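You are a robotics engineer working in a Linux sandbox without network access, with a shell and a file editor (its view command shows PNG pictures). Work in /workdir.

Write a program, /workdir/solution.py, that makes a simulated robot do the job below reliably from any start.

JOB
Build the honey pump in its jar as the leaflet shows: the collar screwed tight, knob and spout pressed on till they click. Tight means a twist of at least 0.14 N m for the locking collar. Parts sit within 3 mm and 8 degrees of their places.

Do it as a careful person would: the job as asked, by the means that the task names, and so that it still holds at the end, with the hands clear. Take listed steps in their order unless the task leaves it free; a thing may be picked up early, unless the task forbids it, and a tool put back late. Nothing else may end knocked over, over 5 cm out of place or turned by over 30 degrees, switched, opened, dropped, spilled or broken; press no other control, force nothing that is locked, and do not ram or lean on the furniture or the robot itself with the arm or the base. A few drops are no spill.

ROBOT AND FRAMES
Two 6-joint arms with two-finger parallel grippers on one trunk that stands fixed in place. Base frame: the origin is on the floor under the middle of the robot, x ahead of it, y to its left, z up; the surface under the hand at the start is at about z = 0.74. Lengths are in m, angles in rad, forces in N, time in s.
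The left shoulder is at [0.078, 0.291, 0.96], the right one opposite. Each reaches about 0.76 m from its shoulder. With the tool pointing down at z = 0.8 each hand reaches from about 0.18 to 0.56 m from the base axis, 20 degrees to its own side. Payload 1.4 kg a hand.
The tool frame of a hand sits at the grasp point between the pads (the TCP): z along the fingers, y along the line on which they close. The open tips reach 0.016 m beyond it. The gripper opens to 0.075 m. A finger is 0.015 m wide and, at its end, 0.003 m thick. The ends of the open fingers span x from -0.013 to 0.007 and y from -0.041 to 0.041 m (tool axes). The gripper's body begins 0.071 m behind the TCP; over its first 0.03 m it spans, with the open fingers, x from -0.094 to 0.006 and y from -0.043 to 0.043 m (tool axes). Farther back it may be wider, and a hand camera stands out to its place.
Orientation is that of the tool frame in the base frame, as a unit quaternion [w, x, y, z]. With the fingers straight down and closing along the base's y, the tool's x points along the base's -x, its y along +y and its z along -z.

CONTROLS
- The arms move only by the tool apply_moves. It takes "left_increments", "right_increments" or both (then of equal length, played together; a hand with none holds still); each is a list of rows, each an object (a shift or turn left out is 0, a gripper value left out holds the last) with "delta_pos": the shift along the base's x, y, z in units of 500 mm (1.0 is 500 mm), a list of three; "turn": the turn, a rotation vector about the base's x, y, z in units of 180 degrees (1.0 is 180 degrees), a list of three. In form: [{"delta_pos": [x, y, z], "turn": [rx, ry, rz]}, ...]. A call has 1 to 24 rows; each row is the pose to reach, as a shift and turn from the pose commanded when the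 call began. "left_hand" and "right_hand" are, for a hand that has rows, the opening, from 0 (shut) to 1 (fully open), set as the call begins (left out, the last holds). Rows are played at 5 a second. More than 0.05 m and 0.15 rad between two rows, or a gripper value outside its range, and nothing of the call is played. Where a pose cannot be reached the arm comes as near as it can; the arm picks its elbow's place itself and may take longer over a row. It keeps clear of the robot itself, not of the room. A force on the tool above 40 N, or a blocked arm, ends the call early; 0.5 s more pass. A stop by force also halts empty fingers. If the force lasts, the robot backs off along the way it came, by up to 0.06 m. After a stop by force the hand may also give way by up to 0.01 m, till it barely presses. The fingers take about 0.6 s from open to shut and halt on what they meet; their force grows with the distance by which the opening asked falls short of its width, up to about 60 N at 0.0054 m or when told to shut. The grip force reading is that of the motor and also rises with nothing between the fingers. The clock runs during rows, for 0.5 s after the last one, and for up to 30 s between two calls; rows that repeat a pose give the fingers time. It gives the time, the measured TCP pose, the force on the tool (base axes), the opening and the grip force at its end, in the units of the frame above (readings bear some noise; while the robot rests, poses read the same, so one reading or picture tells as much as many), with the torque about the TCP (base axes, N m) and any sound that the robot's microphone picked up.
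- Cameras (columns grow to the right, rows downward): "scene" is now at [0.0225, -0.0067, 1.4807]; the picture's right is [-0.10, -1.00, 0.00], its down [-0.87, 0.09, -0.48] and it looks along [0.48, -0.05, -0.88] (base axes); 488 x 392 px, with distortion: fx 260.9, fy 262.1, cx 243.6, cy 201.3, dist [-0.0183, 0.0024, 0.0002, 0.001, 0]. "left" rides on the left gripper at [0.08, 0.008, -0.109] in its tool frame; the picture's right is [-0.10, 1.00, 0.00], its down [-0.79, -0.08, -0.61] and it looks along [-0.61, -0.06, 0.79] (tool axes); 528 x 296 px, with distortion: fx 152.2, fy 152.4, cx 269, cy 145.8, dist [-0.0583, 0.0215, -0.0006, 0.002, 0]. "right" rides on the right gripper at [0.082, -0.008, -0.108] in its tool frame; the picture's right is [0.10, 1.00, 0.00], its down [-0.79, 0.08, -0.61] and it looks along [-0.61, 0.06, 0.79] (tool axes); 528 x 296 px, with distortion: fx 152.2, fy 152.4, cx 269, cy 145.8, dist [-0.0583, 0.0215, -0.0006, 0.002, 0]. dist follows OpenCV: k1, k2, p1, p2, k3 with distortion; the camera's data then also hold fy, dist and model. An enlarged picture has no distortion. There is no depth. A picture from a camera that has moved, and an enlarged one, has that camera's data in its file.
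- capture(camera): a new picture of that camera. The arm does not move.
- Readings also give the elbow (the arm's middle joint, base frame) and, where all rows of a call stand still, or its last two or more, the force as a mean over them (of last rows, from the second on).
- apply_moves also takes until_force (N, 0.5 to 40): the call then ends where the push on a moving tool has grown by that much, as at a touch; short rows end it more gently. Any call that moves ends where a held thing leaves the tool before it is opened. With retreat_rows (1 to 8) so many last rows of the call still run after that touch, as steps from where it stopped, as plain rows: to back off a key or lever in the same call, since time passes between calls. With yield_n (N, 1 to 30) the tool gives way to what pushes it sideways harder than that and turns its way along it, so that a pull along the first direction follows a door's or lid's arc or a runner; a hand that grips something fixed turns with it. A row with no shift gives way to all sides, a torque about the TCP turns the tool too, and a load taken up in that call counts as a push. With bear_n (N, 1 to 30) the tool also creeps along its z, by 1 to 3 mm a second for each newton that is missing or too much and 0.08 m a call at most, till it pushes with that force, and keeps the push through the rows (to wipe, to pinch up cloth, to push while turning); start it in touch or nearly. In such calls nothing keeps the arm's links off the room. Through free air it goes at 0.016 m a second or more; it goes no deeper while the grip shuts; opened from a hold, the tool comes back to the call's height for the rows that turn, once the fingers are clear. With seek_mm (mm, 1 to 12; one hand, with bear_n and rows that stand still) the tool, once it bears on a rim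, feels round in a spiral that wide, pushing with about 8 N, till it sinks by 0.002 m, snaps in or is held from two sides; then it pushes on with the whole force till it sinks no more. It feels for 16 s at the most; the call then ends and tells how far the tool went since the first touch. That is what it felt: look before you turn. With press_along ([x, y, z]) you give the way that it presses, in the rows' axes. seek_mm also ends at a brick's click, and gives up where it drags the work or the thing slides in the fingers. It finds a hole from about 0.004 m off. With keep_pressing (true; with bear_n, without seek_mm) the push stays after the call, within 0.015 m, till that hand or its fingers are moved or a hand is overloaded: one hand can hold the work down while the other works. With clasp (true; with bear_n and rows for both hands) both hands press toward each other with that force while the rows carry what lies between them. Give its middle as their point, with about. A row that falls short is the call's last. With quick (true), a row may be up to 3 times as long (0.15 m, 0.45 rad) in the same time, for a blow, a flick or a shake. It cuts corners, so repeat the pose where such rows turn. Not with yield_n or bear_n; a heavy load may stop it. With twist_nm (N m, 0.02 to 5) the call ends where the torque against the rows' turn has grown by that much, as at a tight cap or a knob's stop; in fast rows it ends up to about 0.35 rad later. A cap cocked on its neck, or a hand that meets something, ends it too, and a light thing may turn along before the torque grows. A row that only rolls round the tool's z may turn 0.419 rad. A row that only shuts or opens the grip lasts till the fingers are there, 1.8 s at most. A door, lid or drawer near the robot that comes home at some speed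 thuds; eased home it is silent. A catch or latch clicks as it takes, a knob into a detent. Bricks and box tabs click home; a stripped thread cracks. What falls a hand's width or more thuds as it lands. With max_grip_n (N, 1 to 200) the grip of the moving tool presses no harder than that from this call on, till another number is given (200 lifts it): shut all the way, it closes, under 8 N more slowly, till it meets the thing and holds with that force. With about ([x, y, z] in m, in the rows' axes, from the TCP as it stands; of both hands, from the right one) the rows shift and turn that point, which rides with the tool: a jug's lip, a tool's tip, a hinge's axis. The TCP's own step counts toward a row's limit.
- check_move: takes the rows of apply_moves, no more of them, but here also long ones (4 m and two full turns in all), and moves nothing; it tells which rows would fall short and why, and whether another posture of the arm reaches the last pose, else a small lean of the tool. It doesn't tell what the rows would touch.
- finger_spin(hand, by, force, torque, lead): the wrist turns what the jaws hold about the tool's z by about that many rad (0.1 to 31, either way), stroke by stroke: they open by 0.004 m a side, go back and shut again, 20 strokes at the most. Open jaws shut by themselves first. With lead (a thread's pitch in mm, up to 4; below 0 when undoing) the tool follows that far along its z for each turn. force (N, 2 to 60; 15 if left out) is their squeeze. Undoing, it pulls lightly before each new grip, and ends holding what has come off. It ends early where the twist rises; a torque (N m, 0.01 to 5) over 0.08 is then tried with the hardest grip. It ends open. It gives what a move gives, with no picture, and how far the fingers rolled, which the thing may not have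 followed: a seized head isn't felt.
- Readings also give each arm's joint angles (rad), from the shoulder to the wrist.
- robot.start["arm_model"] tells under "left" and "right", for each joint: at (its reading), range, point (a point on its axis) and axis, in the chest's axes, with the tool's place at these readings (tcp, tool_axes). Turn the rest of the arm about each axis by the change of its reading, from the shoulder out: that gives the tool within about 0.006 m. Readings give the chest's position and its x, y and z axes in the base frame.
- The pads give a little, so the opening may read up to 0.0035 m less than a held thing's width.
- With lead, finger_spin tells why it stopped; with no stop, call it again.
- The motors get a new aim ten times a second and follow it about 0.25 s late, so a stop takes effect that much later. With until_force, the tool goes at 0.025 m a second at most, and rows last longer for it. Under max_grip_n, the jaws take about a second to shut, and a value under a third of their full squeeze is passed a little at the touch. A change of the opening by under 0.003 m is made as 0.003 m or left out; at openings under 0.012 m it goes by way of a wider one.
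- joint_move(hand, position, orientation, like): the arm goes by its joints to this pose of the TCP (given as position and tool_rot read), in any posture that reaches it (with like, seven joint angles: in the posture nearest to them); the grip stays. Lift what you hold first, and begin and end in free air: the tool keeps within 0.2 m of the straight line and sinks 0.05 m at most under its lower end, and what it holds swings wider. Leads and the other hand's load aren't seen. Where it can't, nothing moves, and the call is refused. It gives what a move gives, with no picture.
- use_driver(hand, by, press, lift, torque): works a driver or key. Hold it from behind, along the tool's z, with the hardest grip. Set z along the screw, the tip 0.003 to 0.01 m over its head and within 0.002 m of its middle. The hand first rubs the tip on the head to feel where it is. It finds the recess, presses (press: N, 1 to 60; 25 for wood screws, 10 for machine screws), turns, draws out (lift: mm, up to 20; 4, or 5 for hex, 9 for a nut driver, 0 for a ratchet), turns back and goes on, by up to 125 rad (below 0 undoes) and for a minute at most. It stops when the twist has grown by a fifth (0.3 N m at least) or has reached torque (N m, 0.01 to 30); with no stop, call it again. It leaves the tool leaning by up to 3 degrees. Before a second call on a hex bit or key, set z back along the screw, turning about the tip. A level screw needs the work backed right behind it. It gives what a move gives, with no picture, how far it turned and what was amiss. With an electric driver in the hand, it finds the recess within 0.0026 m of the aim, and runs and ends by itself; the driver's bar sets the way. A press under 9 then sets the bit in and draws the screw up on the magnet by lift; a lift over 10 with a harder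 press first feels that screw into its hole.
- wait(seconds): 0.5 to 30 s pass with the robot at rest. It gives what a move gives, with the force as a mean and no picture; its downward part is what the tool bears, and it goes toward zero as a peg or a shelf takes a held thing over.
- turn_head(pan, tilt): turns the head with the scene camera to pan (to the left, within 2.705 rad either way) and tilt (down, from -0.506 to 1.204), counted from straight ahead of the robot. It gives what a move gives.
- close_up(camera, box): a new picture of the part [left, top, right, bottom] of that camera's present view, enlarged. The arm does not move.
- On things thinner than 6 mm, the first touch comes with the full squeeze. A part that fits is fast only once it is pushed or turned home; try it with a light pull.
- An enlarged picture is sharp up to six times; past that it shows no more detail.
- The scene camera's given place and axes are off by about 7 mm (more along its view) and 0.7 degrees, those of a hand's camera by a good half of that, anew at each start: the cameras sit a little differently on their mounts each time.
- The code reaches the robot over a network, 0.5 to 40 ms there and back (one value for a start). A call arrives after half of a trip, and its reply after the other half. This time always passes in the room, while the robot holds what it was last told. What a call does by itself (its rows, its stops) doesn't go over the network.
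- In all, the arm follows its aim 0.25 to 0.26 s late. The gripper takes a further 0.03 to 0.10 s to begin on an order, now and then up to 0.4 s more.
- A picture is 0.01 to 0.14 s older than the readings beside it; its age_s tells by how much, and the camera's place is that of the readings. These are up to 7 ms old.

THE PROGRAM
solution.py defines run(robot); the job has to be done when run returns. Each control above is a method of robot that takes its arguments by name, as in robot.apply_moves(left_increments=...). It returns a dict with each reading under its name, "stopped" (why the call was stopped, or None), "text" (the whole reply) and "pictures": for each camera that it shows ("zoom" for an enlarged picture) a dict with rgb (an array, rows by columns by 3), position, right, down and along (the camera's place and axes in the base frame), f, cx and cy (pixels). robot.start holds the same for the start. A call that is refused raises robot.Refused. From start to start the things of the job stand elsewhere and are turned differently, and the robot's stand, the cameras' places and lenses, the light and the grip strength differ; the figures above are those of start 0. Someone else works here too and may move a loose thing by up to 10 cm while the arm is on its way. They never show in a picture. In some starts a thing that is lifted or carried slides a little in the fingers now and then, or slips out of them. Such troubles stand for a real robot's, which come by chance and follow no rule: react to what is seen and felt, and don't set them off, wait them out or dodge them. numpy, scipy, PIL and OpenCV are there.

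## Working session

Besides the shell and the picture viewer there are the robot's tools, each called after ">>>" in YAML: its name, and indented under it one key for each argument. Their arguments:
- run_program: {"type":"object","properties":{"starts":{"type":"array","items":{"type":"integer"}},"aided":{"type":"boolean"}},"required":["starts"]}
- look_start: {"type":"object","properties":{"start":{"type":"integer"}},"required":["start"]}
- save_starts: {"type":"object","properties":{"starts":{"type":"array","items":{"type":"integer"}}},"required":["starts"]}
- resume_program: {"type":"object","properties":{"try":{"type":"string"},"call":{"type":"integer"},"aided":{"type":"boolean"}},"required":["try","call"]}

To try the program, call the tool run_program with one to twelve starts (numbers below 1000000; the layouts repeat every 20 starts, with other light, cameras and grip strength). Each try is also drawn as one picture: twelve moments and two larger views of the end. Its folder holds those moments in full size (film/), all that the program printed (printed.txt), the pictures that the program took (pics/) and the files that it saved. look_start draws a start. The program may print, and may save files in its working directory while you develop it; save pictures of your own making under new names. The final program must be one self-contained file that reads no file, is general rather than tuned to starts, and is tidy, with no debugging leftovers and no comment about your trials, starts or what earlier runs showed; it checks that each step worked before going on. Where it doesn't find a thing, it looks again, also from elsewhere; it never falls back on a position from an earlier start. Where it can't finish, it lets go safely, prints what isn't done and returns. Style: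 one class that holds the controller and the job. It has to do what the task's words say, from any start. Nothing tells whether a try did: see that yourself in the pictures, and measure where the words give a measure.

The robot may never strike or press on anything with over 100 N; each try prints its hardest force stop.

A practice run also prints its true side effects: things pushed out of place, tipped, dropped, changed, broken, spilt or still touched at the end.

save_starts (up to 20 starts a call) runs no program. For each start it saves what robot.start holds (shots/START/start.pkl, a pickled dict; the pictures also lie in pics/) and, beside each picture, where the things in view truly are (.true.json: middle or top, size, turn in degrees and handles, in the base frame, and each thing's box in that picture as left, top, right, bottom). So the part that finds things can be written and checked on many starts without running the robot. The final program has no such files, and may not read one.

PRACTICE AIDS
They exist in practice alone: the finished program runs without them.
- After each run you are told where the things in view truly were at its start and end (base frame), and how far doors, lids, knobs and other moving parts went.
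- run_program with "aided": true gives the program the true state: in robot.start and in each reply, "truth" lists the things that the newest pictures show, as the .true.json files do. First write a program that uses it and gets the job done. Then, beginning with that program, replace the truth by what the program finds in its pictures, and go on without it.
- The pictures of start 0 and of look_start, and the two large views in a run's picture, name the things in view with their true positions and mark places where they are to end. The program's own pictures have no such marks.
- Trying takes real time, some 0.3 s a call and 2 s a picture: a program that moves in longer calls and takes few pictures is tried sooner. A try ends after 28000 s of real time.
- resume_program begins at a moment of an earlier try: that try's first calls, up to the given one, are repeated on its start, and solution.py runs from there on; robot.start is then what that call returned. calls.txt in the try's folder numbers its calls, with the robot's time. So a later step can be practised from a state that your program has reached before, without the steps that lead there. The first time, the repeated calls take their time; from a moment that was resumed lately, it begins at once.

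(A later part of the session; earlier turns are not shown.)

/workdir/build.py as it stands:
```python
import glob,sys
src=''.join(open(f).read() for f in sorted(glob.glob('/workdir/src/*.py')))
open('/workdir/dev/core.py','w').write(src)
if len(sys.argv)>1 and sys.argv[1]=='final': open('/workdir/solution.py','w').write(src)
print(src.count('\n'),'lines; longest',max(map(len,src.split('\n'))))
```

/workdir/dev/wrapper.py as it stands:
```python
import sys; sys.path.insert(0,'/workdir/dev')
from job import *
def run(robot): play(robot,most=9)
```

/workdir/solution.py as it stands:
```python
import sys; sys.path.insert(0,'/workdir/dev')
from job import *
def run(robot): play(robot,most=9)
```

>>> run_program:
  starts: [315,302,303,305,307,309,310,312,316,308,306,314]

```text
start 315: the program ran to its end; ended at 1506 s after 1148 calls; force stops 0; side effects: none; picture: runs/071_start315/film.png
truly, at the start (base frame, m): pump body middle [0.619, 0.184, 0.81], turned -91.0 degrees; valve ball middle [0.44, 0.22, 0.768], turned -90.0 degrees; valve ball middle [0.44, 0.13, 0.768], turned -90.0 degrees; pump spring middle [0.559, 0.273, 0.781], turned -29.0 degrees; pump plunger middle [0.384, 0.3, 0.782], turned 86.0 degrees; jar lid middle [0.658, -0.201, 0.768], turned -4.0 degrees; portion ring middle [0.386, 0.094, 0.752], turned -114.0 degrees; locking collar middle [0.379, 0.016, 0.761], turned -47.0 degrees; pump knob middle [0.494, -0.145, 0.766], turned -116.0 degrees; pump spout middle [0.435, -0.234, 0.765], turned -90.0 degrees; green staff t-shirt middle [0.55, -0.405, 0.784], its own corners (two of the hem, then the upper outer ends) [[0.454, -0.423, 0.742], [0.565, -0.389, 0.741], [0.456, -0.503, 0.749], [0.474, -0.343, 0.741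]], the middle of its top edge [0.656, -0.435, 0.746], 12% lying open; honey jar middle [0.565, 0.015, 0.799], turned -90.0 degrees; pump board middle [0.535, 0.015, 0.77], turned -90.0 degrees
truly, at the end (base frame, m): pump body middle [0.566, 0.015, 0.814], turned -91.0 degrees; pump plunger middle [0.566, 0.035, 0.879], turned -5.0 degrees; jar lid middle [0.566, 0.016, 0.858], turned -91.0 degrees; portion ring middle [0.566, 0.036, 0.88], turned 113.0 degrees; locking collar middle [0.566, 0.035, 0.861], turned 34.0 degrees; pump knob middle [0.566, 0.035, 0.924], turned -86.0 degrees; pump spout middle [0.528, -0.008, 0.876], turned -94.0 degrees; green staff t-shirt middle [0.55, -0.405, 0.784], its own corners (two of the hem, then the upper outer ends) [[0.454, -0.423, 0.742], [0.565, -0.389, 0.741], [0.456, -0.503, 0.749], [0.474, -0.343, 0.741]], the middle of its top edge [0.656, -0.435, 0.746], 12% lying open
Trouble: the fingers missed the part.
Trouble: the plunger is not home.
The pump is built.
real 2478 cpu 196 mem 331

start 302: the program ran to its end; ended at 1608 s after 1131 calls; force stops 0; side effects: none; picture: runs/071_start302/film.png
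truly, at the start (base frame, m): pump body middle [0.559, 0.221, 0.81], turned -114.0 degrees; valve ball middle [0.44, 0.22, 0.768], turned -90.0 degrees; valve ball middle [0.44, 0.13, 0.768], turned -90.0 degrees; pump spring middle [0.705, 0.209, 0.751], turned -91.0 degrees; pump plunger middle [0.403, 0.265, 0.796], turned -58.0 degrees; jar lid middle [0.639, -0.198, 0.768], turned -26.0 degrees; portion ring middle [0.524, -0.216, 0.759], turned -84.0 degrees; locking collar middle [0.705, -0.007, 0.753], turned -107.0 degrees; pump knob middle [0.385, 0.033, 0.761], turned -26.0 degrees; pump spout middle [0.471, 0.006, 0.766], turned 18.0 degrees; green staff t-shirt middle [0.55, -0.405, 0.784], its own corners (two of the hem, then the upper outer ends) [[0.454, -0.423, 0.742], [0.565, -0.389, 0.741], [0.456, -0.503, 0.749], [0.474, -0.343, 0.741]], the middle of its top edge [0.656, -0.435, 0.746], 12% lying open
truly, at the end (base frame, m): pump body middle [0.565, 0.015, 0.814], turned -92.0 degrees; pump plunger middle [0.566, 0.034, 0.879], turned -142.0 degrees; jar lid middle [0.566, 0.016, 0.858], turned -91.0 degrees; portion ring middle [0.566, 0.035, 0.88], turned -51.0 degrees; locking collar middle [0.566, 0.035, 0.861], turned -86.0 degrees; pump knob middle [0.566, 0.034, 0.924], turned -104.0 degrees; pump spout middle [0.527, -0.009, 0.876], turned -93.0 degrees; green staff t-shirt middle [0.55, -0.405, 0.784], its own corners (two of the hem, then the upper outer ends) [[0.454, -0.423, 0.742], [0.565, -0.389, 0.741], [0.456, -0.503, 0.749], [0.474, -0.343, 0.741]], the middle of its top edge [0.656, -0.435, 0.746], 12% lying open
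Trouble: the left arm can't reach that far.
The pump is built.
real 2422 cpu 287 mem 392

start 303: the program ran to its end; ended at 1303 s after 911 calls; force stops 0; side effects: none; picture: runs/071_start303/film.png
truly, at the start (base frame, m): pump body middle [0.421, 0.097, 0.81], turned -10.0 degrees; valve ball middle [0.29, 0.12, 0.768], turned -90.0 degrees; valve ball middle [0.29, 0.03, 0.768], turned -90.0 degrees; pump spring middle [0.538, 0.128, 0.767], turned -32.0 degrees; pump plunger middle [0.451, 0.179, 0.796], turned -64.0 degrees; jar lid middle [0.492, -0.3, 0.768], turned 6.0 degrees; portion ring middle [0.336, -0.082, 0.759], turned -25.0 degrees; locking collar middle [0.228, -0.26, 0.761], turned -5.0 degrees; pump knob middle [0.367, -0.341, 0.766], turned 110.0 degrees; pump spout middle [0.238, -0.356, 0.752], turned -119.0 degrees; honey jar middle [0.415, -0.085, 0.799], turned -90.0 degrees; pump board middle [0.385, -0.085, 0.77], turned -90.0 degrees; green staff t-shirt middle [0.4, -0.505, 0.784], its own corners (two of the hem, then the upper outer ends) [[0.304, -0.523, 0.742], [0.415, -0.489, 0.741], [0.306, -0.603, 0.749], [0.324, -0.443, 0.741]], the middle of its top edge [0.506, -0.535, 0.746], 12% lying open
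truly, at the end (base frame, m): pump body middle [0.415, -0.085, 0.814], turned -91.0 degrees; pump plunger middle [0.416, -0.065, 0.879], turned -92.0 degrees; jar lid middle [0.416, -0.084, 0.858], turned -90.0 degrees; portion ring middle [0.416, -0.065, 0.88], turned 5.0 degrees; locking collar middle [0.416, -0.065, 0.861], turned 164.0 degrees; pump knob middle [0.416, -0.065, 0.924], turned 167.0 degrees; pump spout middle [0.378, -0.109, 0.876], turned -92.0 degrees; green staff t-shirt middle [0.4, -0.505, 0.784], its own corners (two of the hem, then the upper outer ends) [[0.304, -0.523, 0.742], [0.415, -0.489, 0.741], [0.306, -0.603, 0.749], [0.324, -0.443, 0.741]], the middle of its top edge [0.506, -0.535, 0.746], 12% lying open
Trouble: the ring slipped out of the fingers.
The pump is built.
real 2262 cpu 258 mem 376

start 305: the program ran to its end; ended at 1518 s after 1085 calls; force stops 0; side effects: none; picture: runs/071_start305/film.png
truly, at the start (base frame, m): pump body middle [0.618, 0.223, 0.81], turned 170.0 degrees; valve ball middle [0.44, 0.27, 0.768], turned -90.0 degrees; valve ball middle [0.44, 0.18, 0.768], turned -90.0 degrees; pump plunger middle [0.467, 0.233, 0.796], turned -36.0 degrees; jar lid middle [0.6, -0.11, 0.768], turned -90.0 degrees; portion ring middle [0.47, -0.222, 0.745], turned -41.0 degrees; locking collar middle [0.386, -0.206, 0.76], turned -30.0 degrees; pump knob middle [0.407, 0.131, 0.766], turned -49.0 degrees; pump spout middle [0.475, -0.106, 0.766], turned -57.0 degrees; honey jar middle [0.565, 0.065, 0.799], turned -90.0 degrees; pump board middle [0.535, 0.065, 0.77], turned -90.0 degrees
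truly, at the end (base frame, m): pump body middle [0.565, 0.065, 0.814], turned -92.0 degrees; pump plunger middle [0.566, 0.085, 0.879], turned -24.0 degrees; jar lid middle [0.565, 0.065, 0.858], turned -89.0 degrees; portion ring middle [0.566, 0.085, 0.88], turned -88.0 degrees; locking collar middle [0.566, 0.085, 0.861], turned 6.0 degrees; pump knob middle [0.566, 0.085, 0.924], turned -40.0 degrees; pump spout middle [0.528, 0.04, 0.876], turned -92.0 degrees; green staff t-shirt middle [0.55, -0.355, 0.784], its own corners (two of the hem, then the upper outer ends) [[0.454, -0.373, 0.742], [0.565, -0.339, 0.741], [0.456, -0.453, 0.749], [0.474, -0.293, 0.741]], the middle of its top edge [0.656, -0.385, 0.746], 12% lying open; folded green t-shirt middle [0.555, -0.694, 0.769], turned -89.0 degrees
Trouble: the body is not home.
Trouble: the lid slipped out of the fingers.
Trouble: the ring was not where it had been.
Trouble: the spout slipped out of the fingers.
The pump is built.
real 2577 cpu 275 mem 374

start 307: the program ran to its end; ended at 1255 s after 940 calls; force stops 0; side effects: none; picture: runs/071_start307/film.png
truly, at the start (base frame, m): pump body middle [0.549, 0.233, 0.81], turned 109.0 degrees; valve ball middle [0.34, 0.17, 0.768], turned -90.0 degrees; valve ball middle [0.34, 0.08, 0.768], turned -90.0 degrees; pump spring middle [0.387, 0.071, 0.781], turned -114.0 degrees; pump plunger middle [0.593, 0.062, 0.782], turned -167.0 degrees; jar lid middle [0.538, -0.269, 0.768], turned 153.0 degrees; portion ring middle [0.313, -0.179, 0.759], turned -174.0 degrees; locking collar middle [0.284, -0.111, 0.762], turned -45.0 degrees; pump knob middle [0.574, -0.073, 0.766], turned -167.0 degrees; pump spout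 middle [0.291, -0.027, 0.757], turned 171.0 degrees; honey jar middle [0.465, -0.035, 0.799], turned -90.0 degrees; pump board middle [0.435, -0.035, 0.77], turned -90.0 degrees; green staff t-shirt middle [0.45, -0.455, 0.784], its own corners (two of the hem, then the upper outer ends) [[0.354, -0.473, 0.742], [0.465, -0.439, 0.741], [0.356, -0.553, 0.749], [0.374, -0.393, 0.741]], the middle of its top edge [0.556, -0.485, 0.746], 12% lying open
truly, at the end (base frame, m): pump body middle [0.465, -0.035, 0.814], turned -92.0 degrees; pump plunger middle [0.466, -0.015, 0.879], turned -146.0 degrees; jar lid middle [0.465, -0.034, 0.858], turned -90.0 degrees; portion ring middle [0.466, -0.015, 0.88], turned 142.0 degrees; locking collar middle [0.466, -0.015, 0.861], turned 42.0 degrees; pump knob middle [0.466, -0.015, 0.924], turned 85.0 degrees; pump spout middle [0.427, -0.061, 0.876], turned -90.0 degrees; green staff t-shirt middle [0.45, -0.455, 0.784], its own corners (two of the hem, then the upper outer ends) [[0.354, -0.473, 0.742], [0.465, -0.439, 0.741], [0.356, -0.553, 0.749], [0.374, -0.393, 0.741]], the middle of its top edge [0.556, -0.485, 0.746], 12% lying open; folded green t-shirt middle [0.455, -0.794, 0.769], turned -89.0 degrees
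Trouble: the plunger slipped out of the fingers.
Trouble: the lid slipped out of the fingers.
The pump is built.
real 2135 cpu 196 mem 339

start 309: the program ran to its end; ended at 1410 s after 1024 calls; force stops 0; side effects: none; picture: runs/071_start309/film.png
truly, at the start (base frame, m): pump body middle [0.41, 0.084, 0.81], turned 174.0 degrees; valve ball middle [0.39, 0.02, 0.768], turned -90.0 degrees; valve ball middle [0.39, -0.07, 0.768], turned -90.0 degrees; pump spring middle [0.62, -0.08, 0.781], turned -118.0 degrees; pump plunger middle [0.431, -0.006, 0.796], turned 148.0 degrees; jar lid middle [0.564, -0.38, 0.768], turned 127.0 degrees; portion ring middle [0.425, -0.136, 0.759], turned -97.0 degrees; locking collar middle [0.356, -0.33, 0.767], turned -176.0 degrees; pump knob middle [0.645, -0.233, 0.752], turned 101.0 degrees; pump spout middle [0.346, -0.449, 0.754], turned -147.0 degrees; honey jar middle [0.515, -0.185, 0.799], turned -90.0 degrees; pump board middle [0.485, -0.185, 0.77], turned -90.0 degrees
truly, at the end (base frame, m): pump body middle [0.516, -0.184, 0.814], turned -90.0 degrees; pump plunger middle [0.517, -0.163, 0.879], turned 113.0 degrees; jar lid middle [0.516, -0.183, 0.858], turned -90.0 degrees; portion ring middle [0.517, -0.163, 0.88], turned -108.0 degrees; locking collar middle [0.516, -0.164, 0.861], turned -133.0 degrees; pump knob middle [0.517, -0.163, 0.924], turned 139.0 degrees; pump spout middle [0.479, -0.211, 0.876], turned -89.0 degrees; green staff t-shirt middle [0.5, -0.605, 0.784], its own corners (two of the hem, then the upper outer ends) [[0.404, -0.623, 0.742], [0.515, -0.589, 0.741], [0.406, -0.703, 0.749], [0.424, -0.543, 0.741]], the middle of its top edge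 [0.606, -0.635, 0.746], 12% lying open
Trouble: the lid is not home.
Trouble: the collar slipped out of the fingers.
Trouble: the right arm can't reach that far.
The pump is built.
real 2284 cpu 232 mem 346

start 310: the program ran to its end; ended at 1356 s after 981 calls; force stops 0; side effects: none; picture: runs/071_start310/film.png
truly, at the start (base frame, m): pump body middle [0.523, 0.098, 0.81], turned 105.0 degrees; valve ball middle [0.39, 0.07, 0.768], turned -90.0 degrees; valve ball middle [0.39, -0.02, 0.768], turned -90.0 degrees; pump spring middle [0.442, 0.123, 0.781], turned -158.0 degrees; pump plunger middle [0.587, 0.013, 0.796], turned -60.0 degrees; jar lid middle [0.636, -0.23, 0.766], turned -88.0 degrees; portion ring middle [0.48, -0.299, 0.759], turned -29.0 degrees; locking collar middle [0.328, -0.27, 0.761], turned -160.0 degrees; pump knob middle [0.545, -0.263, 0.766], turned -163.0 degrees; pump spout middle [0.396, -0.389, 0.766], turned 77.0 degrees; honey jar middle [0.515, -0.135, 0.799], turned -90.0 degrees; pump board middle [0.485, -0.135, 0.77], turned -90.0 degrees; green staff t-shirt middle [0.5, -0.555, 0.784], its own corners (two of the hem, then the upper outer ends) [[0.404, -0.573, 0.742], [0.515, -0.539, 0.741], [0.406, -0.653, 0.749], [0.424, -0.493, 0.741]], the middle of its top edge [0.606, -0.585, 0.746], 12% lying open
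truly, at the end (base frame, m): pump body middle [0.516, -0.134, 0.814], turned -90.0 degrees; pump plunger middle [0.516, -0.114, 0.879], turned -78.0 degrees; jar lid middle [0.516, -0.134, 0.858], turned -90.0 degrees; portion ring middle [0.516, -0.114, 0.88], turned -10.0 degrees; locking collar middle [0.516, -0.114, 0.861], turned -93.0 degrees; pump knob middle [0.516, -0.114, 0.924], turned 147.0 degrees; pump spout middle [0.479, -0.159, 0.876], turned -92.0 degrees; green staff t-shirt middle [0.5, -0.555, 0.784], its own corners (two of the hem, then the upper outer ends) [[0.404, -0.573, 0.742], [0.515, -0.539, 0.741], [0.406, -0.653, 0.749], [0.424, -0.493, 0.741]], the middle of its top edge [0.606, -0.585, 0.746], 12% lying open
Trouble: the body slipped out of the fingers.
Trouble: the body slipped out of the fingers.
The pump is built.
real 2242 cpu 209 mem 321

start 312: the program ran to its end; ended at 1173 s after 889 calls; force stops 0; side effects: none; picture: runs/071_start312/film.png
truly, at the start (base frame, m): pump body middle [0.614, 0.206, 0.81], turned 62.0 degrees; valve ball middle [0.39, 0.17, 0.768], turned -90.0 degrees; valve ball middle [0.39, 0.08, 0.768], turned -90.0 degrees; pump spring middle [0.53, 0.178, 0.781], turned -1.0 degrees; pump plunger middle [0.487, 0.202, 0.796], turned 0.0 degrees; jar lid middle [0.585, -0.2, 0.768], turned 93.0 degrees; portion ring middle [0.417, -0.325, 0.745], turned -124.0 degrees; locking collar middle [0.328, -0.127, 0.761], turned -162.0 degrees; pump knob middle [0.497, -0.289, 0.766], turned -74.0 degrees; pump spout middle [0.324, -0.257, 0.759], turned -151.0 degrees; honey jar middle [0.515, -0.035, 0.799], turned -90.0 degrees; pump board middle [0.485, -0.035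, 0.77], turned -90.0 degrees; green staff t-shirt middle [0.5, -0.455, 0.784], its own corners (two of the hem, then the upper outer ends) [[0.404, -0.473, 0.742], [0.515, -0.439, 0.741], [0.406, -0.553, 0.749], [0.424, -0.393, 0.741]], the middle of its top edge [0.606, -0.485, 0.746], 12% lying open
truly, at the end (base frame, m): pump body middle [0.515, -0.035, 0.814], turned -92.0 degrees; pump plunger middle [0.516, -0.015, 0.879], turned -33.0 degrees; jar lid middle [0.516, -0.034, 0.858], turned -90.0 degrees; portion ring middle [0.516, -0.015, 0.88], turned -134.0 degrees; locking collar middle [0.516, -0.015, 0.861], turned -91.0 degrees; pump knob middle [0.516, -0.015, 0.924], turned -59.0 degrees; pump spout middle [0.477, -0.06, 0.876], turned -92.0 degrees; green staff t-shirt middle [0.5, -0.455, 0.784], its own corners (two of the hem, then the upper outer ends) [[0.404, -0.473, 0.742], [0.515, -0.439, 0.741], [0.406, -0.553, 0.749], [0.424, -0.393, 0.741]], the middle of its top edge [0.606, -0.485, 0.746], 12% lying open
The pump is built.
real 2173 cpu 172 mem 350

start 316: the program ran to its end; ended at 1318 s after 938 calls; force stops 0; side effects: none; picture: runs/071_start316/film.png
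truly, at the start (base frame, m): pump body middle [0.613, 0.13, 0.81], turned 167.0 degrees; valve ball middle [0.39, 0.07, 0.768], turned -90.0 degrees; valve ball middle [0.39, -0.02, 0.768], turned -90.0 degrees; pump spring middle [0.669, -0.027, 0.751], turned 100.0 degrees; pump plunger middle [0.592, 0.069, 0.796], turned 7.0 degrees; jar lid middle [0.555, -0.336, 0.768], turned 72.0 degrees; portion ring middle [0.391, -0.421, 0.751], turned 24.0 degrees; locking collar middle [0.349, -0.172, 0.767], turned -13.0 degrees; pump knob middle [0.434, -0.249, 0.766], turned -118.0 degrees; pump spout middle [0.35, -0.332, 0.758], turned 160.0 degrees; honey jar middle [0.515, -0.135, 0.799], turned -90.0 degrees; pump board middle [0.485, -0.135, 0.77], turned -90.0 degrees; green staff t-shirt middle [0.5, -0.555, 0.784], its own corners (two of the hem, then the upper outer ends) [[0.404, -0.573, 0.742], [0.515, -0.539, 0.741], [0.406, -0.653, 0.749], [0.424, -0.493, 0.741]], the middle of its top edge [0.606, -0.585, 0.746], 12% lying open
truly, at the end (base frame, m): pump body middle [0.515, -0.134, 0.814], turned -91.0 degrees; pump plunger middle [0.516, -0.115, 0.879], turned -15.0 degrees; jar lid middle [0.515, -0.134, 0.858], turned -91.0 degrees; portion ring middle [0.516, -0.115, 0.88], turned -43.0 degrees; locking collar middle [0.516, -0.114, 0.861], turned -46.0 degrees; pump knob middle [0.516, -0.115, 0.924], turned -163.0 degrees; pump spout middle [0.478, -0.16, 0.876], turned -90.0 degrees; green staff t-shirt middle [0.5, -0.555, 0.784], its own corners (two of the hem, then the upper outer ends) [[0.404, -0.573, 0.742], [0.515, -0.539, 0.741], [0.406, -0.653, 0.749], [0.424, -0.493, 0.741]], the middle of its top edge [0.606, -0.585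, 0.746], 12% lying open
Trouble: the right hand has met something.
The pump is built.
real 2242 cpu 248 mem 362

start 308: the program ran to its end; ended at 1287 s after 931 calls; force stops 0; side effects: none; picture: runs/071_start308/film.png
truly, at the start (base frame, m): pump body middle [0.477, 0.077, 0.81], turned 14.0 degrees; valve ball middle [0.34, 0.07, 0.768], turned -90.0 degrees; valve ball middle [0.34, -0.02, 0.768], turned -90.0 degrees; pump spring middle [0.314, 0.025, 0.781], turned -135.0 degrees; pump plunger middle [0.409, 0.154, 0.782], turned 155.0 degrees; jar lid middle [0.539, -0.349, 0.768], turned -137.0 degrees; locking collar middle [0.262, -0.302, 0.762], turned 84.0 degrees; pump knob middle [0.588, -0.146, 0.76], turned -22.0 degrees; pump spout middle [0.317, -0.387, 0.761], turned -50.0 degrees; honey jar middle [0.465, -0.135, 0.799], turned -90.0 degrees; pump board middle [0.435, -0.135, 0.77], turned -90.0 degrees
truly, at the end (base frame, m): pump body middle [0.465, -0.134, 0.814], turned -92.0 degrees; pump plunger middle [0.466, -0.114, 0.879], turned 126.0 degrees; jar lid middle [0.465, -0.134, 0.858], turned -91.0 degrees; portion ring middle [0.466, -0.114, 0.88], turned -107.0 degrees; locking collar middle [0.466, -0.115, 0.861], turned -60.0 degrees; pump knob middle [0.466, -0.114, 0.924], turned -99.0 degrees; pump spout middle [0.428, -0.16, 0.876], turned -91.0 degrees; green staff t-shirt middle [0.45, -0.555, 0.784], its own corners (two of the hem, then the upper outer ends) [[0.354, -0.573, 0.742], [0.465, -0.539, 0.741], [0.356, -0.653, 0.749], [0.374, -0.493, 0.741]], the middle of its top edge [0.556, -0.585, 0.746], 12% lying open
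Trouble: the right hand has met something.
Trouble: the knob was not where it had been.
The pump is built.
real 2099 cpu 215 mem 345

start 306: the program ran to its end; ended at 1249 s after 921 calls; force stops 0; side effects: none; picture: runs/071_start306/film.png
truly, at the start (base frame, m): pump body middle [0.613, 0.1, 0.81], turned 26.0 degrees; valve ball middle [0.39, 0.12, 0.768], turned -90.0 degrees; valve ball middle [0.39, 0.03, 0.768], turned -90.0 degrees; pump spring middle [0.425, 0.157, 0.781], turned 116.0 degrees; pump plunger middle [0.538, 0.154, 0.796], turned 150.0 degrees; jar lid middle [0.562, -0.31, 0.768], turned 48.0 degrees; portion ring middle [0.423, -0.215, 0.759], turned 116.0 degrees; pump knob middle [0.376, -0.022, 0.766], turned 75.0 degrees; pump spout middle [0.341, -0.245, 0.76], turned -176.0 degrees; honey jar middle [0.515, -0.085, 0.799], turned -90.0 degrees; pump board middle [0.485, -0.085, 0.77], turned -90.0 degrees
truly, at the end (base frame, m): pump body middle [0.515, -0.085, 0.814], turned -92.0 degrees; pump plunger middle [0.516, -0.065, 0.879], turned 121.0 degrees; jar lid middle [0.516, -0.084, 0.858], turned -90.0 degrees; portion ring middle [0.516, -0.065, 0.88], turned 131.0 degrees; locking collar middle [0.516, -0.065, 0.861], turned 34.0 degrees; pump knob middle [0.516, -0.065, 0.924], turned 55.0 degrees; pump spout middle [0.478, -0.11, 0.876], turned -91.0 degrees; green staff t-shirt middle [0.5, -0.505, 0.784], its own corners (two of the hem, then the upper outer ends) [[0.404, -0.523, 0.742], [0.515, -0.489, 0.741], [0.406, -0.603, 0.749], [0.424, -0.443, 0.741]], the middle of its top edge [0.606, -0.535, 0.746], 12% lying open
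The pump is built.
real 2263 cpu 208 mem 358

start 314: the program ran to its end; ended at 1358 s after 983 calls; force stops 0; side effects: none; picture: runs/071_start314/film.png
truly, at the start (base frame, m): pump body middle [0.647, 0.329, 0.81], turned -139.0 degrees; valve ball middle [0.44, 0.27, 0.768], turned -90.0 degrees; valve ball middle [0.44, 0.18, 0.768], turned -90.0 degrees; pump spring middle [0.414, 0.307, 0.781], turned -57.0 degrees; pump plunger middle [0.573, 0.183, 0.796], turned 18.0 degrees; jar lid middle [0.642, -0.11, 0.768], turned 166.0 degrees; portion ring middle [0.38, 0.155, 0.745], turned 117.0 degrees; locking collar middle [0.514, -0.221, 0.761], turned -12.0 degrees; pump knob middle [0.438, -0.252, 0.752], turned 171.0 degrees; pump spout middle [0.382, -0.058, 0.755], turned 180.0 degrees; green staff t-shirt middle [0.55, -0.355, 0.784], its own corners (two of the hem, then the upper outer ends) [[0.454, -0.373, 0.742], [0.565, -0.339, 0.741], [0.456, -0.453, 0.749], [0.474, -0.293, 0.741]], the middle of its top edge [0.656, -0.385, 0.746], 12% lying open; honey jar middle [0.565, 0.065, 0.799], turned -90.0 degrees; pump board middle [0.535, 0.065, 0.77], turned -90.0 degrees; folded green t-shirt middle [0.555, -0.694, 0.769], turned -89.0 degrees
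truly, at the end (base frame, m): pump body middle [0.565, 0.064, 0.814], turned -92.0 degrees; pump plunger middle [0.566, 0.085, 0.879], turned 11.0 degrees; jar lid middle [0.565, 0.065, 0.858], turned -92.0 degrees; portion ring middle [0.566, 0.085, 0.88], turned 115.0 degrees; locking collar middle [0.566, 0.084, 0.861], turned 83.0 degrees; pump knob middle [0.566, 0.085, 0.924], turned 4.0 degrees; pump spout middle [0.527, 0.041, 0.876], turned -93.0 degrees; green staff t-shirt middle [0.55, -0.355, 0.784], its own corners (two of the hem, then the upper outer ends) [[0.454, -0.373, 0.742], [0.565, -0.339, 0.741], [0.456, -0.453, 0.749], [0.474, -0.293, 0.741]], the middle of its top edge [0.656, -0.385, 0.746], 12% lying open; folded green t-shirt middle [0.555, -0.694, 0.769], turned -89.0 degrees
Trouble: the knob slipped out of the fingers.
The pump is built.
real 2476 cpu 229 mem 340
```

```bash
cd /workdir; cp -r src old/src_071; python3 build.py final >/dev/null; cp solution.py old/final_b.py; cp dev/wrapper.py solution.py; for s in 315 302 309 305 316 308; do echo "=== $s"; grep -n "TROUBLE\|!!" runs/071_start$s/log.txt | grep -v heard | cut -c1-260; done
```

```text
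=== 315
17:[63] TROUBLE install_body RuntimeError('the fingers missed the part') grasp < pick < bring < install
97:[357] !! ['the left tool went since the first touch: [0.0029, 0.0009, 0.0021]'] 
102:[373] TROUBLE install_plunger RuntimeError('the plunger is not home') leave < install
158:[611] !! ['the left tool went since the first touch: [-0.0043, 0.0027, 0.0013]'] 
287:[1108] !! ['stopped in row 9 (right hand): the arm was blocked (hand on something outside); the commanded pose is now the measured one'] 
=== 302
71:[259] !! ['left hand out of reach, approached as far as the arm can: row 3 (row 3: joint 6 at its end (1 is at the shoulder); short by 0.003 m and 0.017 rad)'] [array([-0.19,  0.95,  1.12,  0.73, -0.91, -2.05]), array([ 0.24,  0.55,  1.73, -0.04,  0.67,  0.
73:[261] !! ['left hand out of reach, approached as far as the arm can: row 2 (row 2: joint 6 at its end (1 is at the shoulder); short by 0.0 m and 0.0 rad)', 'the left tool went since the first touch: [-0.0049, -0.0015, -0.0287]', 'stopped in row 2 (left hand
77:[276] !! ['left hand out of reach, approached as far as the arm can: row 4 (row 4: joint 6 at its end (1 is at the shoulder); short by 0.003 m and 0.035 rad)'] [array([-0.2 ,  0.92,  1.11,  0.78, -0.86, -2.06]), array([ 0.24,  0.55,  1.73, -0.04,  0.67,  0.
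79:[278] !! ['left hand out of reach, approached as far as the arm can: row 1 (row 1: joint 6 at its end (1 is at the shoulder); short by 0.004 m and 0.017 rad)'] [array([-0.19,  0.92,  1.12,  0.76, -0.87, -2.05]), array([ 0.24,  0.55,  1.73, -0.04,  0.67,  0.
80:[280] !! ['left hand out of reach, approached as far as the arm can: row 2 (row 2: joint 6 at its end (1 is at the shoulder); short by 0.005 m and 0.035 rad)'] [array([-0.19,  0.92,  1.12,  0.76, -0.87, -2.05]), array([ 0.24,  0.55,  1.73, -0.04,  0.67,  0.
81:[282] !! ['left hand out of reach, approached as far as the arm can: row 2 (row 2: joint 6 at its end (1 is at the shoulder); short by 0.004 m and 0.017 rad)'] [array([-0.19,  0.92,  1.12,  0.77, -0.88, -2.05]), array([ 0.24,  0.55,  1.73, -0.04,  0.67,  0.
82:[284] !! ['left hand out of reach, approached as far as the arm can: row 3 (row 3: joint 6 at its end (1 is at the shoulder); short by 0.007 m and 0.052 rad)'] [array([-0.19,  0.92,  1.12,  0.76, -0.89, -2.06]), array([ 0.24,  0.55,  1.73, -0.04,  0.67,  0.
83:[286] !! ['left hand out of reach, approached as far as the arm can: row 2 (row 2: joint 6 at its end (1 is at the shoulder); short by 0.005 m and 0.035 rad)'] [array([-0.19,  0.92,  1.12,  0.77, -0.89, -2.05]), array([ 0.24,  0.55,  1.73, -0.04,  0.67,  0.
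84:[288] !! ['left hand out of reach, approached as far as the arm can: row 2 (row 2: joint 6 at its end (1 is at the shoulder); short by 0.004 m and 0.035 rad)'] [array([-0.19,  0.92,  1.12,  0.77, -0.89, -2.05]), array([ 0.24,  0.55,  1.73, -0.04,  0.67,  0.
87:[295] TROUBLE install_spring RuntimeError("the left arm can't reach that far") drive < line_up < align < put < install
103:[357] !! ['the left tool went since the first touch: [-0.0049, -0.0009, -0.0321]', 'stopped in row 2 (left hand): it sank and bears again, or is held from two sides; the commanded pose is now the measured one'] 
=== 309
119:[445] !! ['the right tool went since the first touch: [-0.0089, 0.0006, -0.0187]', 'stopped in row 2 (right hand): it sank and bears again, or is held from two sides; the commanded pose is now the measured one'] 
124:[460] TROUBLE install_lid RuntimeError('the lid is not home') leave < install
144:[539] !! ['the left tool went since the first touch: [-0.0015, 0.0027, -0.0133]', 'stopped in row 2 (left hand): it sank and bears again, or is held from two sides; the commanded pose is now the measured one'] 
160:[579] !! ['stopped in row 11 (right hand): the held thing left the tool; the commanded pose is now the measured one'] 
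161:[580] TROUBLE install_collar RuntimeError('the collar slipped out of the fingers') send < drive < glide < lift < bring < install
186:[697] !! ['stopped in row 24 (right hand): the torque grew by the amount asked; the commanded pose is now the measured one'] 
196:[767] !! ['stopped in row 3 (right hand): the torque grew by the amount asked; the commanded pose is now the measured one'] 
262:[995] !! ['the right tool went since the first touch: [0.0009, 0.0005, -0.0011]'] 
273:[1011] TROUBLE install_spout RuntimeError("the right arm can't reach that far") drive < glide < back_off < let_go < leave < install
=== 305
24:[89] !! ['the left tool went since the first touch: [0.0001, -0.0016, -0.0077]', 'stopped in row 2 (left hand): it sank and bears again, or is held from two sides; the commanded pose is now the measured one'] 
29:[101] TROUBLE install_body RuntimeError('the body is not home') leave < install
80:[267] !! ['the left tool went since the first touch: [0.0012, 0.0006, -0.001]'] 
115:[393] !! ['stopped in row 6 (right hand): the held thing left the tool; the commanded pose is now the measured one'] 
116:[394] TROUBLE install_lid RuntimeError('the lid slipped out of the fingers') send < drive < follow < travel < set_down < bring < install
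162:[598] !! ['the left tool went since the first touch: [-0.0082, 0.0001, -0.0155]', 'stopped in row 2 (left hand): it sank and bears again, or is held from two sides; the commanded pose is now the measured one'] 
196:[750] TROUBLE install_ring RuntimeError('the ring was not where it had been') pick < bring < install
252:[956] !! ['stopped in row 6 (left hand): the held thing left the tool; the commanded pose is now the measured one'] 
253:[957] TROUBLE install_spout RuntimeError('the spout slipped out of the fingers') send < drive < glide < lift < bring < install
273:[1060] !! ['the right tool went since the first touch: [-0.0006, -0.002, -0.01]', 'stopped in row 2 (right hand): it sank and bears again, or is held from two sides; the commanded pose is now the measured one'] 
=== 316
28:[111] !! ['the left tool went since the first touch: [0.0006, -0.0003, -0.0002]'] 
160:[613] !! ['stopped in row 3 (right hand): the torque grew by the amount asked; the commanded pose is now the measured one'] 
172:[649] TROUBLE install_ring RuntimeError('the right hand has met something') line_up < close_in < pick < bring < install
237:[867] !! ['the right tool went since the first touch: [-0.0004, -0.0001, -0.0118]', 'stopped in row 2 (right hand): it sank and bears again, or is held from two sides; the commanded pose is now the measured one'] 
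=== 308
98:[359] TROUBLE install_lid RuntimeError('the right hand has met something') line_up < close_in < pick < bring < install
147:[568] !! ['the right tool went since the first touch: [-0.0021, 0.0001, -0.0149]', 'stopped in row 2 (right hand): it sank and bears again, or is held from two sides; the commanded pose is now the measured one'] 
165:[658] !! ['stopped in row 24 (right hand): the torque grew by the amount asked; the commanded pose is now the measured one'] 
199:[773] TROUBLE install_knob RuntimeError('the knob was not where it had been') pick < bring < install
```

```bash
cd /workdir; sed -n 8,24p runs/071_start315/log.txt | cut -c1-230; echo ...; sed -n 86,125p runs/071_start315/log.txt | cut -c1-230; echo ...; sed -n 270,305p runs/071_start315/log.txt | cut -c1-230
```

```text
[35] DONE find_parts t=31
== state find_parts at call 35
   scene agreement 0.82
[43] confirm body left 0.15 agree 0.66 0.7/0 [ 0.2  0.1  0.   0.  -0.  -0.1]
[43] plan body left [1.51 0.47] w 31.6 tilt 60 head -16  at [ 54.2 169.7   0. ] [ 0.   0.  -1.1] 0s
[48] confirm body left 0.05 agree 0.58 0.6/0 [-0.1 -0.1  0.   0.  -0.  -0. ]
[50]   line_up 1 [2.3 0.2 2.2] -> [-0.1  0.6  2.2]
[59]   line_up 8 [1.4 0.2 2.3] -> [-1.  -1.  -1.5]
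[63]   grasp 31.6 -> [37.3 37.  45.9] 0N
[63] TROUBLE install_body RuntimeError('the fingers missed the part') grasp < pick < bring < install
   scene agreement 0.82
[72] confirm body left 0.29 agree 0.68 0.7/0 [ 0.4  0.   0.   0.  -0.  -0.1]
[72] plan body left [1.68 0.64] w 31.6 tilt 60 head -46  at [ 54.4 169.6   0. ] [ 0.   0.  -1.2] 0s
[77] confirm body left 0.04 agree 0.61 0.9/0 [ 0.2  0.  -0.  -0.   0.   0.1]
[81]   line_up 2 [-0.7 -0.2  1.5] -> [-0.3 -0.7  0.3]
[83]   grasp 31.6 -> [30.8 30.5] 54N
[88] measure body slip [ 0.5 -0.7 -1.8 -0.3 -0.4  0. ] at [ 45.4 172.1  35.8] [ 1.2 -0.2] agree [0.75 0.72]
...
[299] measure plunger slip [ 0.4 -0.6 -1.8 -0.1 -2.2  0.1] at [-179.6  284.9   36.9] [-1. -2.] agree [0.77 0.  ]
   scene agreement 0.83
[303] put plunger left tilt 50 head -30 35.0 cost 0.7
[312] measure plunger slip [-0.7  0.2  0.5 -0.3  1.5  0.3] at [  3.4  21.1 141. ] [ 0.8 -0.7] agree [0.84 0.71 0.81] host [0.1 0.7 4.3] [-0.   0.   0.6]
[315]   line_up 2 [-1.2  2.4 -3.5] -> [-0.2 -0.3 -0.7]
[321] measure plunger slip [-0.6  0.   0.7  0.1  1.  -0.1] at [ -0.9  20.5 120.2] [ 1.3 -0.3] agree [0.86 0.65 0.86] host [-0.1  0.7  4.3] [-0.  -0.   0.5]
[329]   line_up 8 [-0.6 -0.3 -1.1] -> [ 0.  -0.3 -0. ]
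[334] measure plunger slip [-0.  -0.   0.1  0.   0.1 -0. ] at [  0.1  21.1 121.5] [-0.   0.1] agree [0.81 0.67 0.89] host [-0.2  0.6  4.3] [-0.  -0.   0.5]
[342]   line_up 8 [0.4 0.5 0.2] -> [-1.7 -0.  -3.4]
[347] measure plunger slip [-0.1  0.1 -0.   0.1 -0.1 -0.2] at [ -2.5  19.9 117.7] [0.2 0.1] agree [0.86 0.64 0.61] host [-0.   0.7  4.3] [-0.  -0.   0.4]
[355]   line_up 8 [-2.3 -0.8 -3.6] -> [ 0.1  0.8 -0.8]
[357] !! ['the left tool went since the first touch: [0.0029, 0.0009, 0.0021]'] 
[364] measure plunger slip [-1.7 -0.4 -3.  -0.5 -0.8  0.7] at [ 8.1 19.8 90.1] [-4.9  2.1] agree [0.59 0.63 0.  ] host [ 4.9 -0.3  4.3] [-0.   0.1  0.2]
[364]   LOWER plunger True 9.0 [  3.1   0.  -26.2]
[365]   in, offset [ -1.5  -0.  -29. ] helpers 1
[373] watch plunger 0.73 [ 1.8 19.9 83.9] [-0.02 -0.    1.  ] [0.8  0.68 0.67]
[373] TROUBLE install_plunger RuntimeError('the plunger is not home') leave < install
   scene agreement 0.82
[384] watch plunger 0.72 [ 1.7 19.3 85.1] [-0.03  0.01  1.  ] [0.65 0.78]
[389] watch plunger 0.68 [ 0.7 19.5 85.2] [-0.02  0.    1.  ] [0.61 0.75]
[389] plan plunger left [1.21 0.47] w 9.7 tilt 61 head -29  at [ 0.7 19.5 85.2] [-0.02  0.    1.  ] 0s
[395] watch plunger 0.77 [ 1.  19.6 83.8] [-0.01  0.    1.  ] [0.78 0.75]
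[399]   grasp 9.7 -> [9.5 8.9] 55N
[404] measure plunger slip [-0.7 -0.   0.2  0.   0.6 -0. ] at [ -1.7  19.5 136.6] [ 0.3 -0.6] agree [0.75 0.74]
   scene agreement 0.82
[408] put plunger left tilt 60 head -30 35.0 cost 0.7
[416] measure plunger slip [ 0.1 -0.2  0.3 -0.1 -0.2  0.1] at [  2.5  17.3 137.6] [ 0.  -0.4] agree [0.79 0.69 0.77] host [ 0.1 -0.5  4.3] [ 0.  -0.   0.3]
[425]   line_up 8 [-2.7  2.2 -2.1] -> [-0.5 -1.  -0. ]
[431] measure plunger slip [-0.2 -0.   0.4 -0.   0.7  0.1] at [ -0.5  20.  121.4] [ 0.3 -0.5] agree [0.78 0.72 0.87] host [-0.2 -0.7  4.3] [-0.  -0.   0.4]
[435]   line_up 4 [-0.1  0.7  0.1] -> [0.2 0.2 0.2]
[440] measure plunger slip [ 0.1  0.  -0.1  0.1 -0.2 -0.1] at [ -0.8  18.5 121.5] [-0.2  0.3] agree [0.78 0.72 0.85] host [-0.1 -0.5  4.2] [-0.  -0.   0.4]
[443]   line_up 3 [-0.5 -1.   0.3] -> [ 0.1 -0.3  1.4]
[448] measure plunger slip [-0.1 -0.2  0.  -0.2  0.2  0.3] at [  0.3  20.3 122.8] [ 0.  -0.4] agree [0.74 0.68 0.84] host [-0.2 -0.7  4.3] [ 0.  -0.   0.4]
[456]   line_up 8 [0.7 1.1 1.5] -> [ 0.3 -0.3  1.3]
[458]   in, offset [  1.1  -0.5 -32.3] helpers 1
[466] watch plunger 0.68 [ 0.5 19.6 83.2] [ 0. -0.  1.] [0.75 0.61 0.69]
[466] DONE install_plunger t=563
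== state plunger at call 466
   scene agreement 0.82
[475] confirm lid right 0.22 agree 0.75 0.4/0 [ 0.1  0.1  0.  -0.  -0.   0. ]
...
[1082]   look right LOCK 0.56 tilt 74 head 90 moved [-0.3  0.3 -0.3 -0.1 -0.1  0.2] sd 1.1 0.24 kit 0.42 0.45 n 100 [ 0.26  0.97  1.09  0.36  1.22 -0.78]
[1085] measure spout slip [ 0.1 -0.2 -0.2  1.6 -2.3  0.1] at [  3.8 -24.7 145.8] [-0.3 -2. ] agree [0.69 0.66 0.45] host [-1.  -0.1  4.3] [ 0.  -0.  -1.4]
[1092] measure spout slip [ 0.2 -0.2 -0.3 -0.2  0.5  0.1] at [ -2.6 -25.6 131.2] [0.4 0.3] agree [0.64 0.65 0.49] host [-0.8 -0.1  4.3] [ 0.  -0.  -2.4]
[1094]   in, offset [ -0.8   1.2 -12.8] helpers 1
[1095]   glide 3.0 [-1.3  1.2  4.2] F [-1.8, 0.1, 4.2] [0.04, -0.02, 0.01]
[1096]   shove 13 True [-1.3  1.7  4.2] [ 0.5 -0.5  0.5] F [1.5, -1.3, 3.8]
[1097]   glide 3.0 [-1.3  1.7  3.8] F [-0.9, -0.8, 5.8] [0.06, -0.11, 0.01]
[1098]   shove 16 True [-1.6  2.5  3.7] [ 1.4 -0.6  1.1] F [0.4, -0.6, 5.1]
[1099]   glide 3.0 [0.3 0.1 3.8] F [-0.8, -1.0, 5.9] [0.01, -0.1, 0.03]
[1100]   shove 19 True [-0.1  0.5  3.3] [ 1.5 -0.5  0.9] F [1.5, 0.2, 5.3]
[1101]   glide 3.0 [-0.7  1.   3.3] F [0.9, -1.1, 5.0] [0.08, -0.07, -0.01]
[1102]   shove 22 True [-0.9  1.   3.5] [ 1.5 -1.3  1.4] F [-1.1, 1.3, 4.4]
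[1103]   glide 3.0 [-0.8  1.1  3.4] F [0.6, -0.2, 3.8] [0.06, -0.09, 0.03]
[1104]   shove 25 True [-0.5  1.6  3.3] [ 1.7 -1.5  1.6] F [0.1, -2.6, 5.1]
[1105]   glide 3.0 [-0.6  1.4  3. ] F [0.0, -0.1, 3.9] [0.06, -0.06, 0.08]
[1106]   shove 28 True [-0.6  1.3  3. ] [ 1.4 -0.7  1.2] F [-1.3, -1.0, 4.8]
[1107]   glide 3.0 [-0.5  1.4  3.2] F [0.8, -0.5, 4.8] [0.08, -0.07, 0.01]
[1108] !! ['stopped in row 9 (right hand): the arm was blocked (hand on something outside); the commanded pose is now the measured one'] 
[1109]   shove 31 False [-1.5  2.   3.6] [ 3.  -2.8  2.5] F [-0.8, 0.4, -1.2]
[1118] watch spout 0.55 [ -0.9 -25.8 110.1] [ 0.1 -4.6 -2.8] [0.47 0.62 0.55]
[1118] plan spout right [4.81 1.11] w 10.6 tilt 50 head -3  at [ -0.9 -25.8 110.1] [ 0.1 -4.6 -2.8] 0s
[1125] watch spout 0.54 [ -1.3 -25.8 109.9] [-1.2 -2.  -1.9] [0.54 0.  ]
[1128]   line_up 1 [0.5 0.4 2.6] -> [-0.3 -0.4  0.2]
[1130]   grasp 10.6 -> [11.6 11.1] 55N
[1131]   glide 3.0 [ 0.4 -0.   2.7] F [-1.9, -1.2, 2.7] [-0.01, 0.0, 0.0]
[1132]   shove 13 True [ 0.9 -0.3  2.8] [ 0.  -0.6 -0.1] F [-2.1, 0.3, 5.0]
[1133]   glide 3.0 [ 0.8 -0.2  2.6] F [-2.5, -1.9, 4.0] [-0.01, -0.01, 0.02]
[1134]   shove 16 True [ 0.9 -0.1  2.8] [ 0.1 -0.6 -0.2] F [-2.4, -0.4, 6.2]
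[1135]   glide 3.0 [ 0.9 -0.1  2.8] F [-1.8, -1.1, 5.0] [-0.01, 0.01, -0.02]
[1136]   shove 19 True [ 1.  -0.1  2.6] [ 0.  -0.6 -0.4] F [-3.3, -0.7, 6.7]
[1137]   glide 3.0 [ 1.2 -0.2  3. ] F [-0.6, 0.1, 4.7] [-0.05, 0.01, -0.03]
[1138] !! ['heard: snap'] 
[1138]   shove 22 True [1.7 0.  2.2] [-0.  -0.2 -0.5] F [0.1, -0.4, 4.2]
[1145] watch spout 0.60 [ -1.7 -26.  108.9] [-0.6 -0.4 -4.3] [0.6 0. ]
[1145] DONE install_spout t=1498
== state spout at call 1145
```

```bash
cd /workdir; cat src/g_control.py | sed -n 60,400p
```

```text
        pieces += [("palm", PALM, arm.tool), *[("limb", form, node(frames[k])) for k, form in LIMB_SHAPES.items()]]
        arm.things = [thing(*piece, margin=25 * MM) for piece in pieces]

    def other(self, arm):
        return self.arms[arm is self.arms[0]]

    def standing(self, *left_out):
        """The fixtures, and the parts that are known to lie or sit somewhere."""
        parts = [part for part in self.parts if len(part.chain) == 1 and not any(part is item for item in left_out)]
        return self.fixtures + self.leaflet + [thing(part.name, part.shape, *part.chain) for part in parts]

    def carried(self, arm):
        return arm.things + [thing(part.name, part.shape, arm.tool, part.chain[1]) for part in [arm.part] if part]

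    def held_pose(self, arm):
        return arm.tool.pose @ arm.part.chain[1].pose

    def part_with(self, arm):
        """Notes that the held part is no longer in the hand; gives it."""
        part, frame, arm.part = arm.part, self.held_pose(arm), None
        part.chain, part.over_pump = (node(frame, 3 * MM, 5 * DEG),), on_pump(frame)
        return part

    def things(self):
        return self.standing() + self.carried(self.arms[0]) + self.carried(self.arms[1])

    # ---- moving

    def send(self, arm, aims, **options):
        """Plays joint aims as rows; tells whether all of them were played."""
        for first in range(0, len(aims), 24):
            start, tools = tool_at(arm.aim), tool_at(np.array(aims[first:first + 24]))
            rows = [{"delta_pos": ((tool - start)[:3, 3] / 0.5).tolist(),
                     "turn": (rotvec(tool[:3, :3] @ start[:3, :3].T) / np.pi).tolist()} for tool in tools]
            self.take(self.robot.apply_moves(**{arm.name + "_increments": rows}, **options))
            arm.aim = aims[first:first + 24][-1]
            halted = self.reply["stopped"] or "out of reach" in self.reply["text"] or "seek_mm" in options
            if halted:
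                arm.push = 0.0
                self.jump(arm, arm.angles)
            if arm.part and arm.width < arm.part.width - 3 * MM:
                part = self.part_with(arm)
                part.chain = ()
                raise RuntimeError(f"the {part.name} slipped out of the fingers")
            if halted:
                return False
        return True

    def jump(self, arm, angles):
        """A move by absolute pose, after which the robot's aim is known again."""
        arm.aim = arm.wanted = angles
        aim = np.clip(angles + yielding(arm, angles), JOINT_LOW, JOINT_HIGH)
        tool, side = arm.shoulder @ tool_at(aim), arm.side
        turn = np.roll(Rotation.from_matrix(tool[:3, :3]).as_quat(), 1)
        like = [-side * aim[0], aim[1], 0.0, aim[2], aim[3], np.pi / 2 + side * aim[4], -side * aim[5]]
        with contextlib.suppress(self.robot.Refused):
            self.take(self.robot.joint_move(hand=arm.name, position=tool[:3, 3].tolist(), orientation=turn.tolist(),
                                            like=list(map(float, like))))
            arm.aim = aim

    def drive(self, arm, route, pace=1.0, **options):
        """Follows joint angles, aiming ahead by what friction and load hold back; tells whether it got through."""
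        if leeway(np.array(route)).min() < -0.12:
            raise RuntimeError(f"the {arm.name} arm can't reach that far")
        aims = [arm.aim]
        for there in route:
            way = np.where(np.abs(there - arm.wanted) > 1e-3, np.sign(there - arm.wanted), arm.way)
            lead = way * FRICTION_LAG + yielding(arm, there)
            if (way != arm.way).any():
                aims += row_aims(aims[-1], arm.wanted + lead, 1.0)
            aims += row_aims(aims[-1], there + lead, pace)
            arm.wanted, arm.way = there, way
        return self.send(arm, aims[1:], **options)

    def line(self, arm, tool):
        """Joint angles along the straight line from where the tool was sent last to a pose."""
        start = true_links(arm, arm.wanted)[6]
        count = 1 + int(length(twist(start, tool) * (1, 1, 1, 0.1, 0.1, 0.1)) / (10 * MM))
        return [motor_angles(arm, between(start, tool, k / count)) for k in range(1, count + 1)]

    def glide(self, arm, tool, pace=0.25):
        return self.drive(arm, self.line(arm, tool), pace)

    def trim(self, arm, share):
        """The robot's aim drifts off the one reckoned here; a share of what the arm missed is put down to that."""
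        arm.aim = arm.aim + share * np.clip(arm.angles - arm.wanted, -0.06, 0.06)

    def line_up(self, arm, tool, direction, within, point=(0, 0, 0)):
        """Brings a point of the tool to its place by short runs in a direction, since joints stick on small steps.

        A hand that stays short of its place has met something, and eases off.
        """
        held_back, miss = 0, np.zeros(3)
        for _ in range(8):
            before, miss = miss, carry(arm.tool.pose, point) - carry(tool, point)
            if length(np.cross(miss, direction)) < within and length(miss) < 2 * MM + within:
                return
            held_back = (held_back + 1) * (miss @ direction < -3 * MM)
            if held_back > 3:
                self.jump(arm, arm.angles)
                if length(miss) < 8 * MM:
                    return
                raise RuntimeError(f"the {arm.name} hand has met something")
            self.trim(arm, 0.7 if length(miss) > 2 * MM and miss @ before >= 0 else 0.35)
            goal, start = (motor_angles(arm, pose(-back * direction) @ tool) for back in (0, 8 * MM))
            way = np.where(goal > start, 1, -1)
            self.drive(arm, [start - 0.6 * way * FRICTION_LAG, *np.linspace(start, goal, 4)[1:]], 0.6)

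    def gaps(self, arm, postures, things):
        """The room that the arm and its load have in each of these postures."""
        frames = true_links(arm, postures)
        gaps = [limb_room(frames, things), hand_room(frames[:, 6], arm.width, things)]
        if arm.part:
            gaps.append(clearance(frames[:, 6] @ arm.part.chain[1].pose, arm.part.beads, things))
        return np.min(gaps, 0)

    def find_route(self, arm, goal, strays, margin):
        """The shortest way through free air over some postures of raised arm and some stray ones, or None."""
        things = self.standing() + self.carried(self.other(arm))
        ends = np.array([arm.angles, goal])
        room, tools = self.gaps(arm, ends, things) - 1.5 * MM, tool_at(ends)

        def clear(postures):
            from_ends = length(tool_at(postures)[:, None, :3, 3] - tools[:, :3, 3])
            return self.gaps(arm, postures, things) > np.minimum((room + margin * from_ends / 0.15).min(1), margin)
        upward = np.vstack([Z, *hoop(0.5, 1, count=6)[1:6 * bool(strays) + 1]])
        raised = pose(np.multiply.outer((0.03, 0.08, 0.14), upward)[:, :, None]) @ tools
        raised = joint_angles(raised).reshape(-1, 6)
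        lifts = [end + (0, -up, out, (up - out) * keep, 0, 0) for end in (*ends, ends.mean(0))
                 for up, out in ((0.12, 0), (0.3, 0), (0.3, -0.25), (0.5, 0.3), (0.7, 0.2)) for keep in (0, 1)]
        stops = np.vstack([arm.rests[0], raised, lifts])
        stops = np.vstack([stops, self.chance.choice(stops, strays) + self.chance.normal(0, 0.15, (strays, 6))])
        stops = stops.clip(JOINT_LOW, JOINT_HIGH)
        stops = np.vstack([ends, stops[clear(stops)]])
        costs = length((stops[:, None] - stops) * (1, 1, 0.7, 0.4, 0.3, 0.2)) + 0.1
        checked = {}
        while len(checked) < 150 + 3 * strays:
            total, before = dijkstra(costs, indices=0, return_predecessors=True)
            if not np.isfinite(total[1]):
                break
            order = [1]
            while order[0]:
                order.insert(0, before[order[0]])
            for a, b in zip(order, order[1:]):
                if (a, b) not in checked:
                    checked[a, b] = clear(np.linspace(stops[a], stops[b], 3 + int(costs[a, b] / 0.025))).all()
                if not checked[a, b]:
                    costs[a, b] = np.inf
                    break
            else:
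                return stops[order[1:]]
        return None

    def follow(self, arm, goal, efforts=3):
        """Takes the arm to joint angles through free air; tells whether it got there."""
        for strays, margin, pace in ((0, 22 * MM, 1), (150, 22 * MM, 1), (150, 8 * MM, 0.4))[:efforts]:
            route = self.find_route(arm, goal, strays, margin)
            if route is not None:
                arrived = self.drive(arm, route, pace * (0.7 if arm.part else 1))
                self.trim(arm, 0.5 * arrived)
                return arrived
        return False

    def park(self, arm):
        if np.abs(arm.angles - arm.rests[0]).max() > 0.1:
            self.follow(arm, arm.rests[0])

    def travel(self, arm, tool):
        """Takes the tool to a pose, with the other arm out of its way."""
        self.park(self.other(arm))
        if not self.follow(arm, motor_angles(arm, tool)):
            raise RuntimeError(f"the {arm.name} arm did not get through")

    def set_fingers(self, arm, opening, force=200):
        opening = float(np.clip(opening / FULL_OPENING, 0, 1))
        self.drive(arm, [arm.wanted], max_grip_n=force, **{arm.name + "_hand": opening})
```

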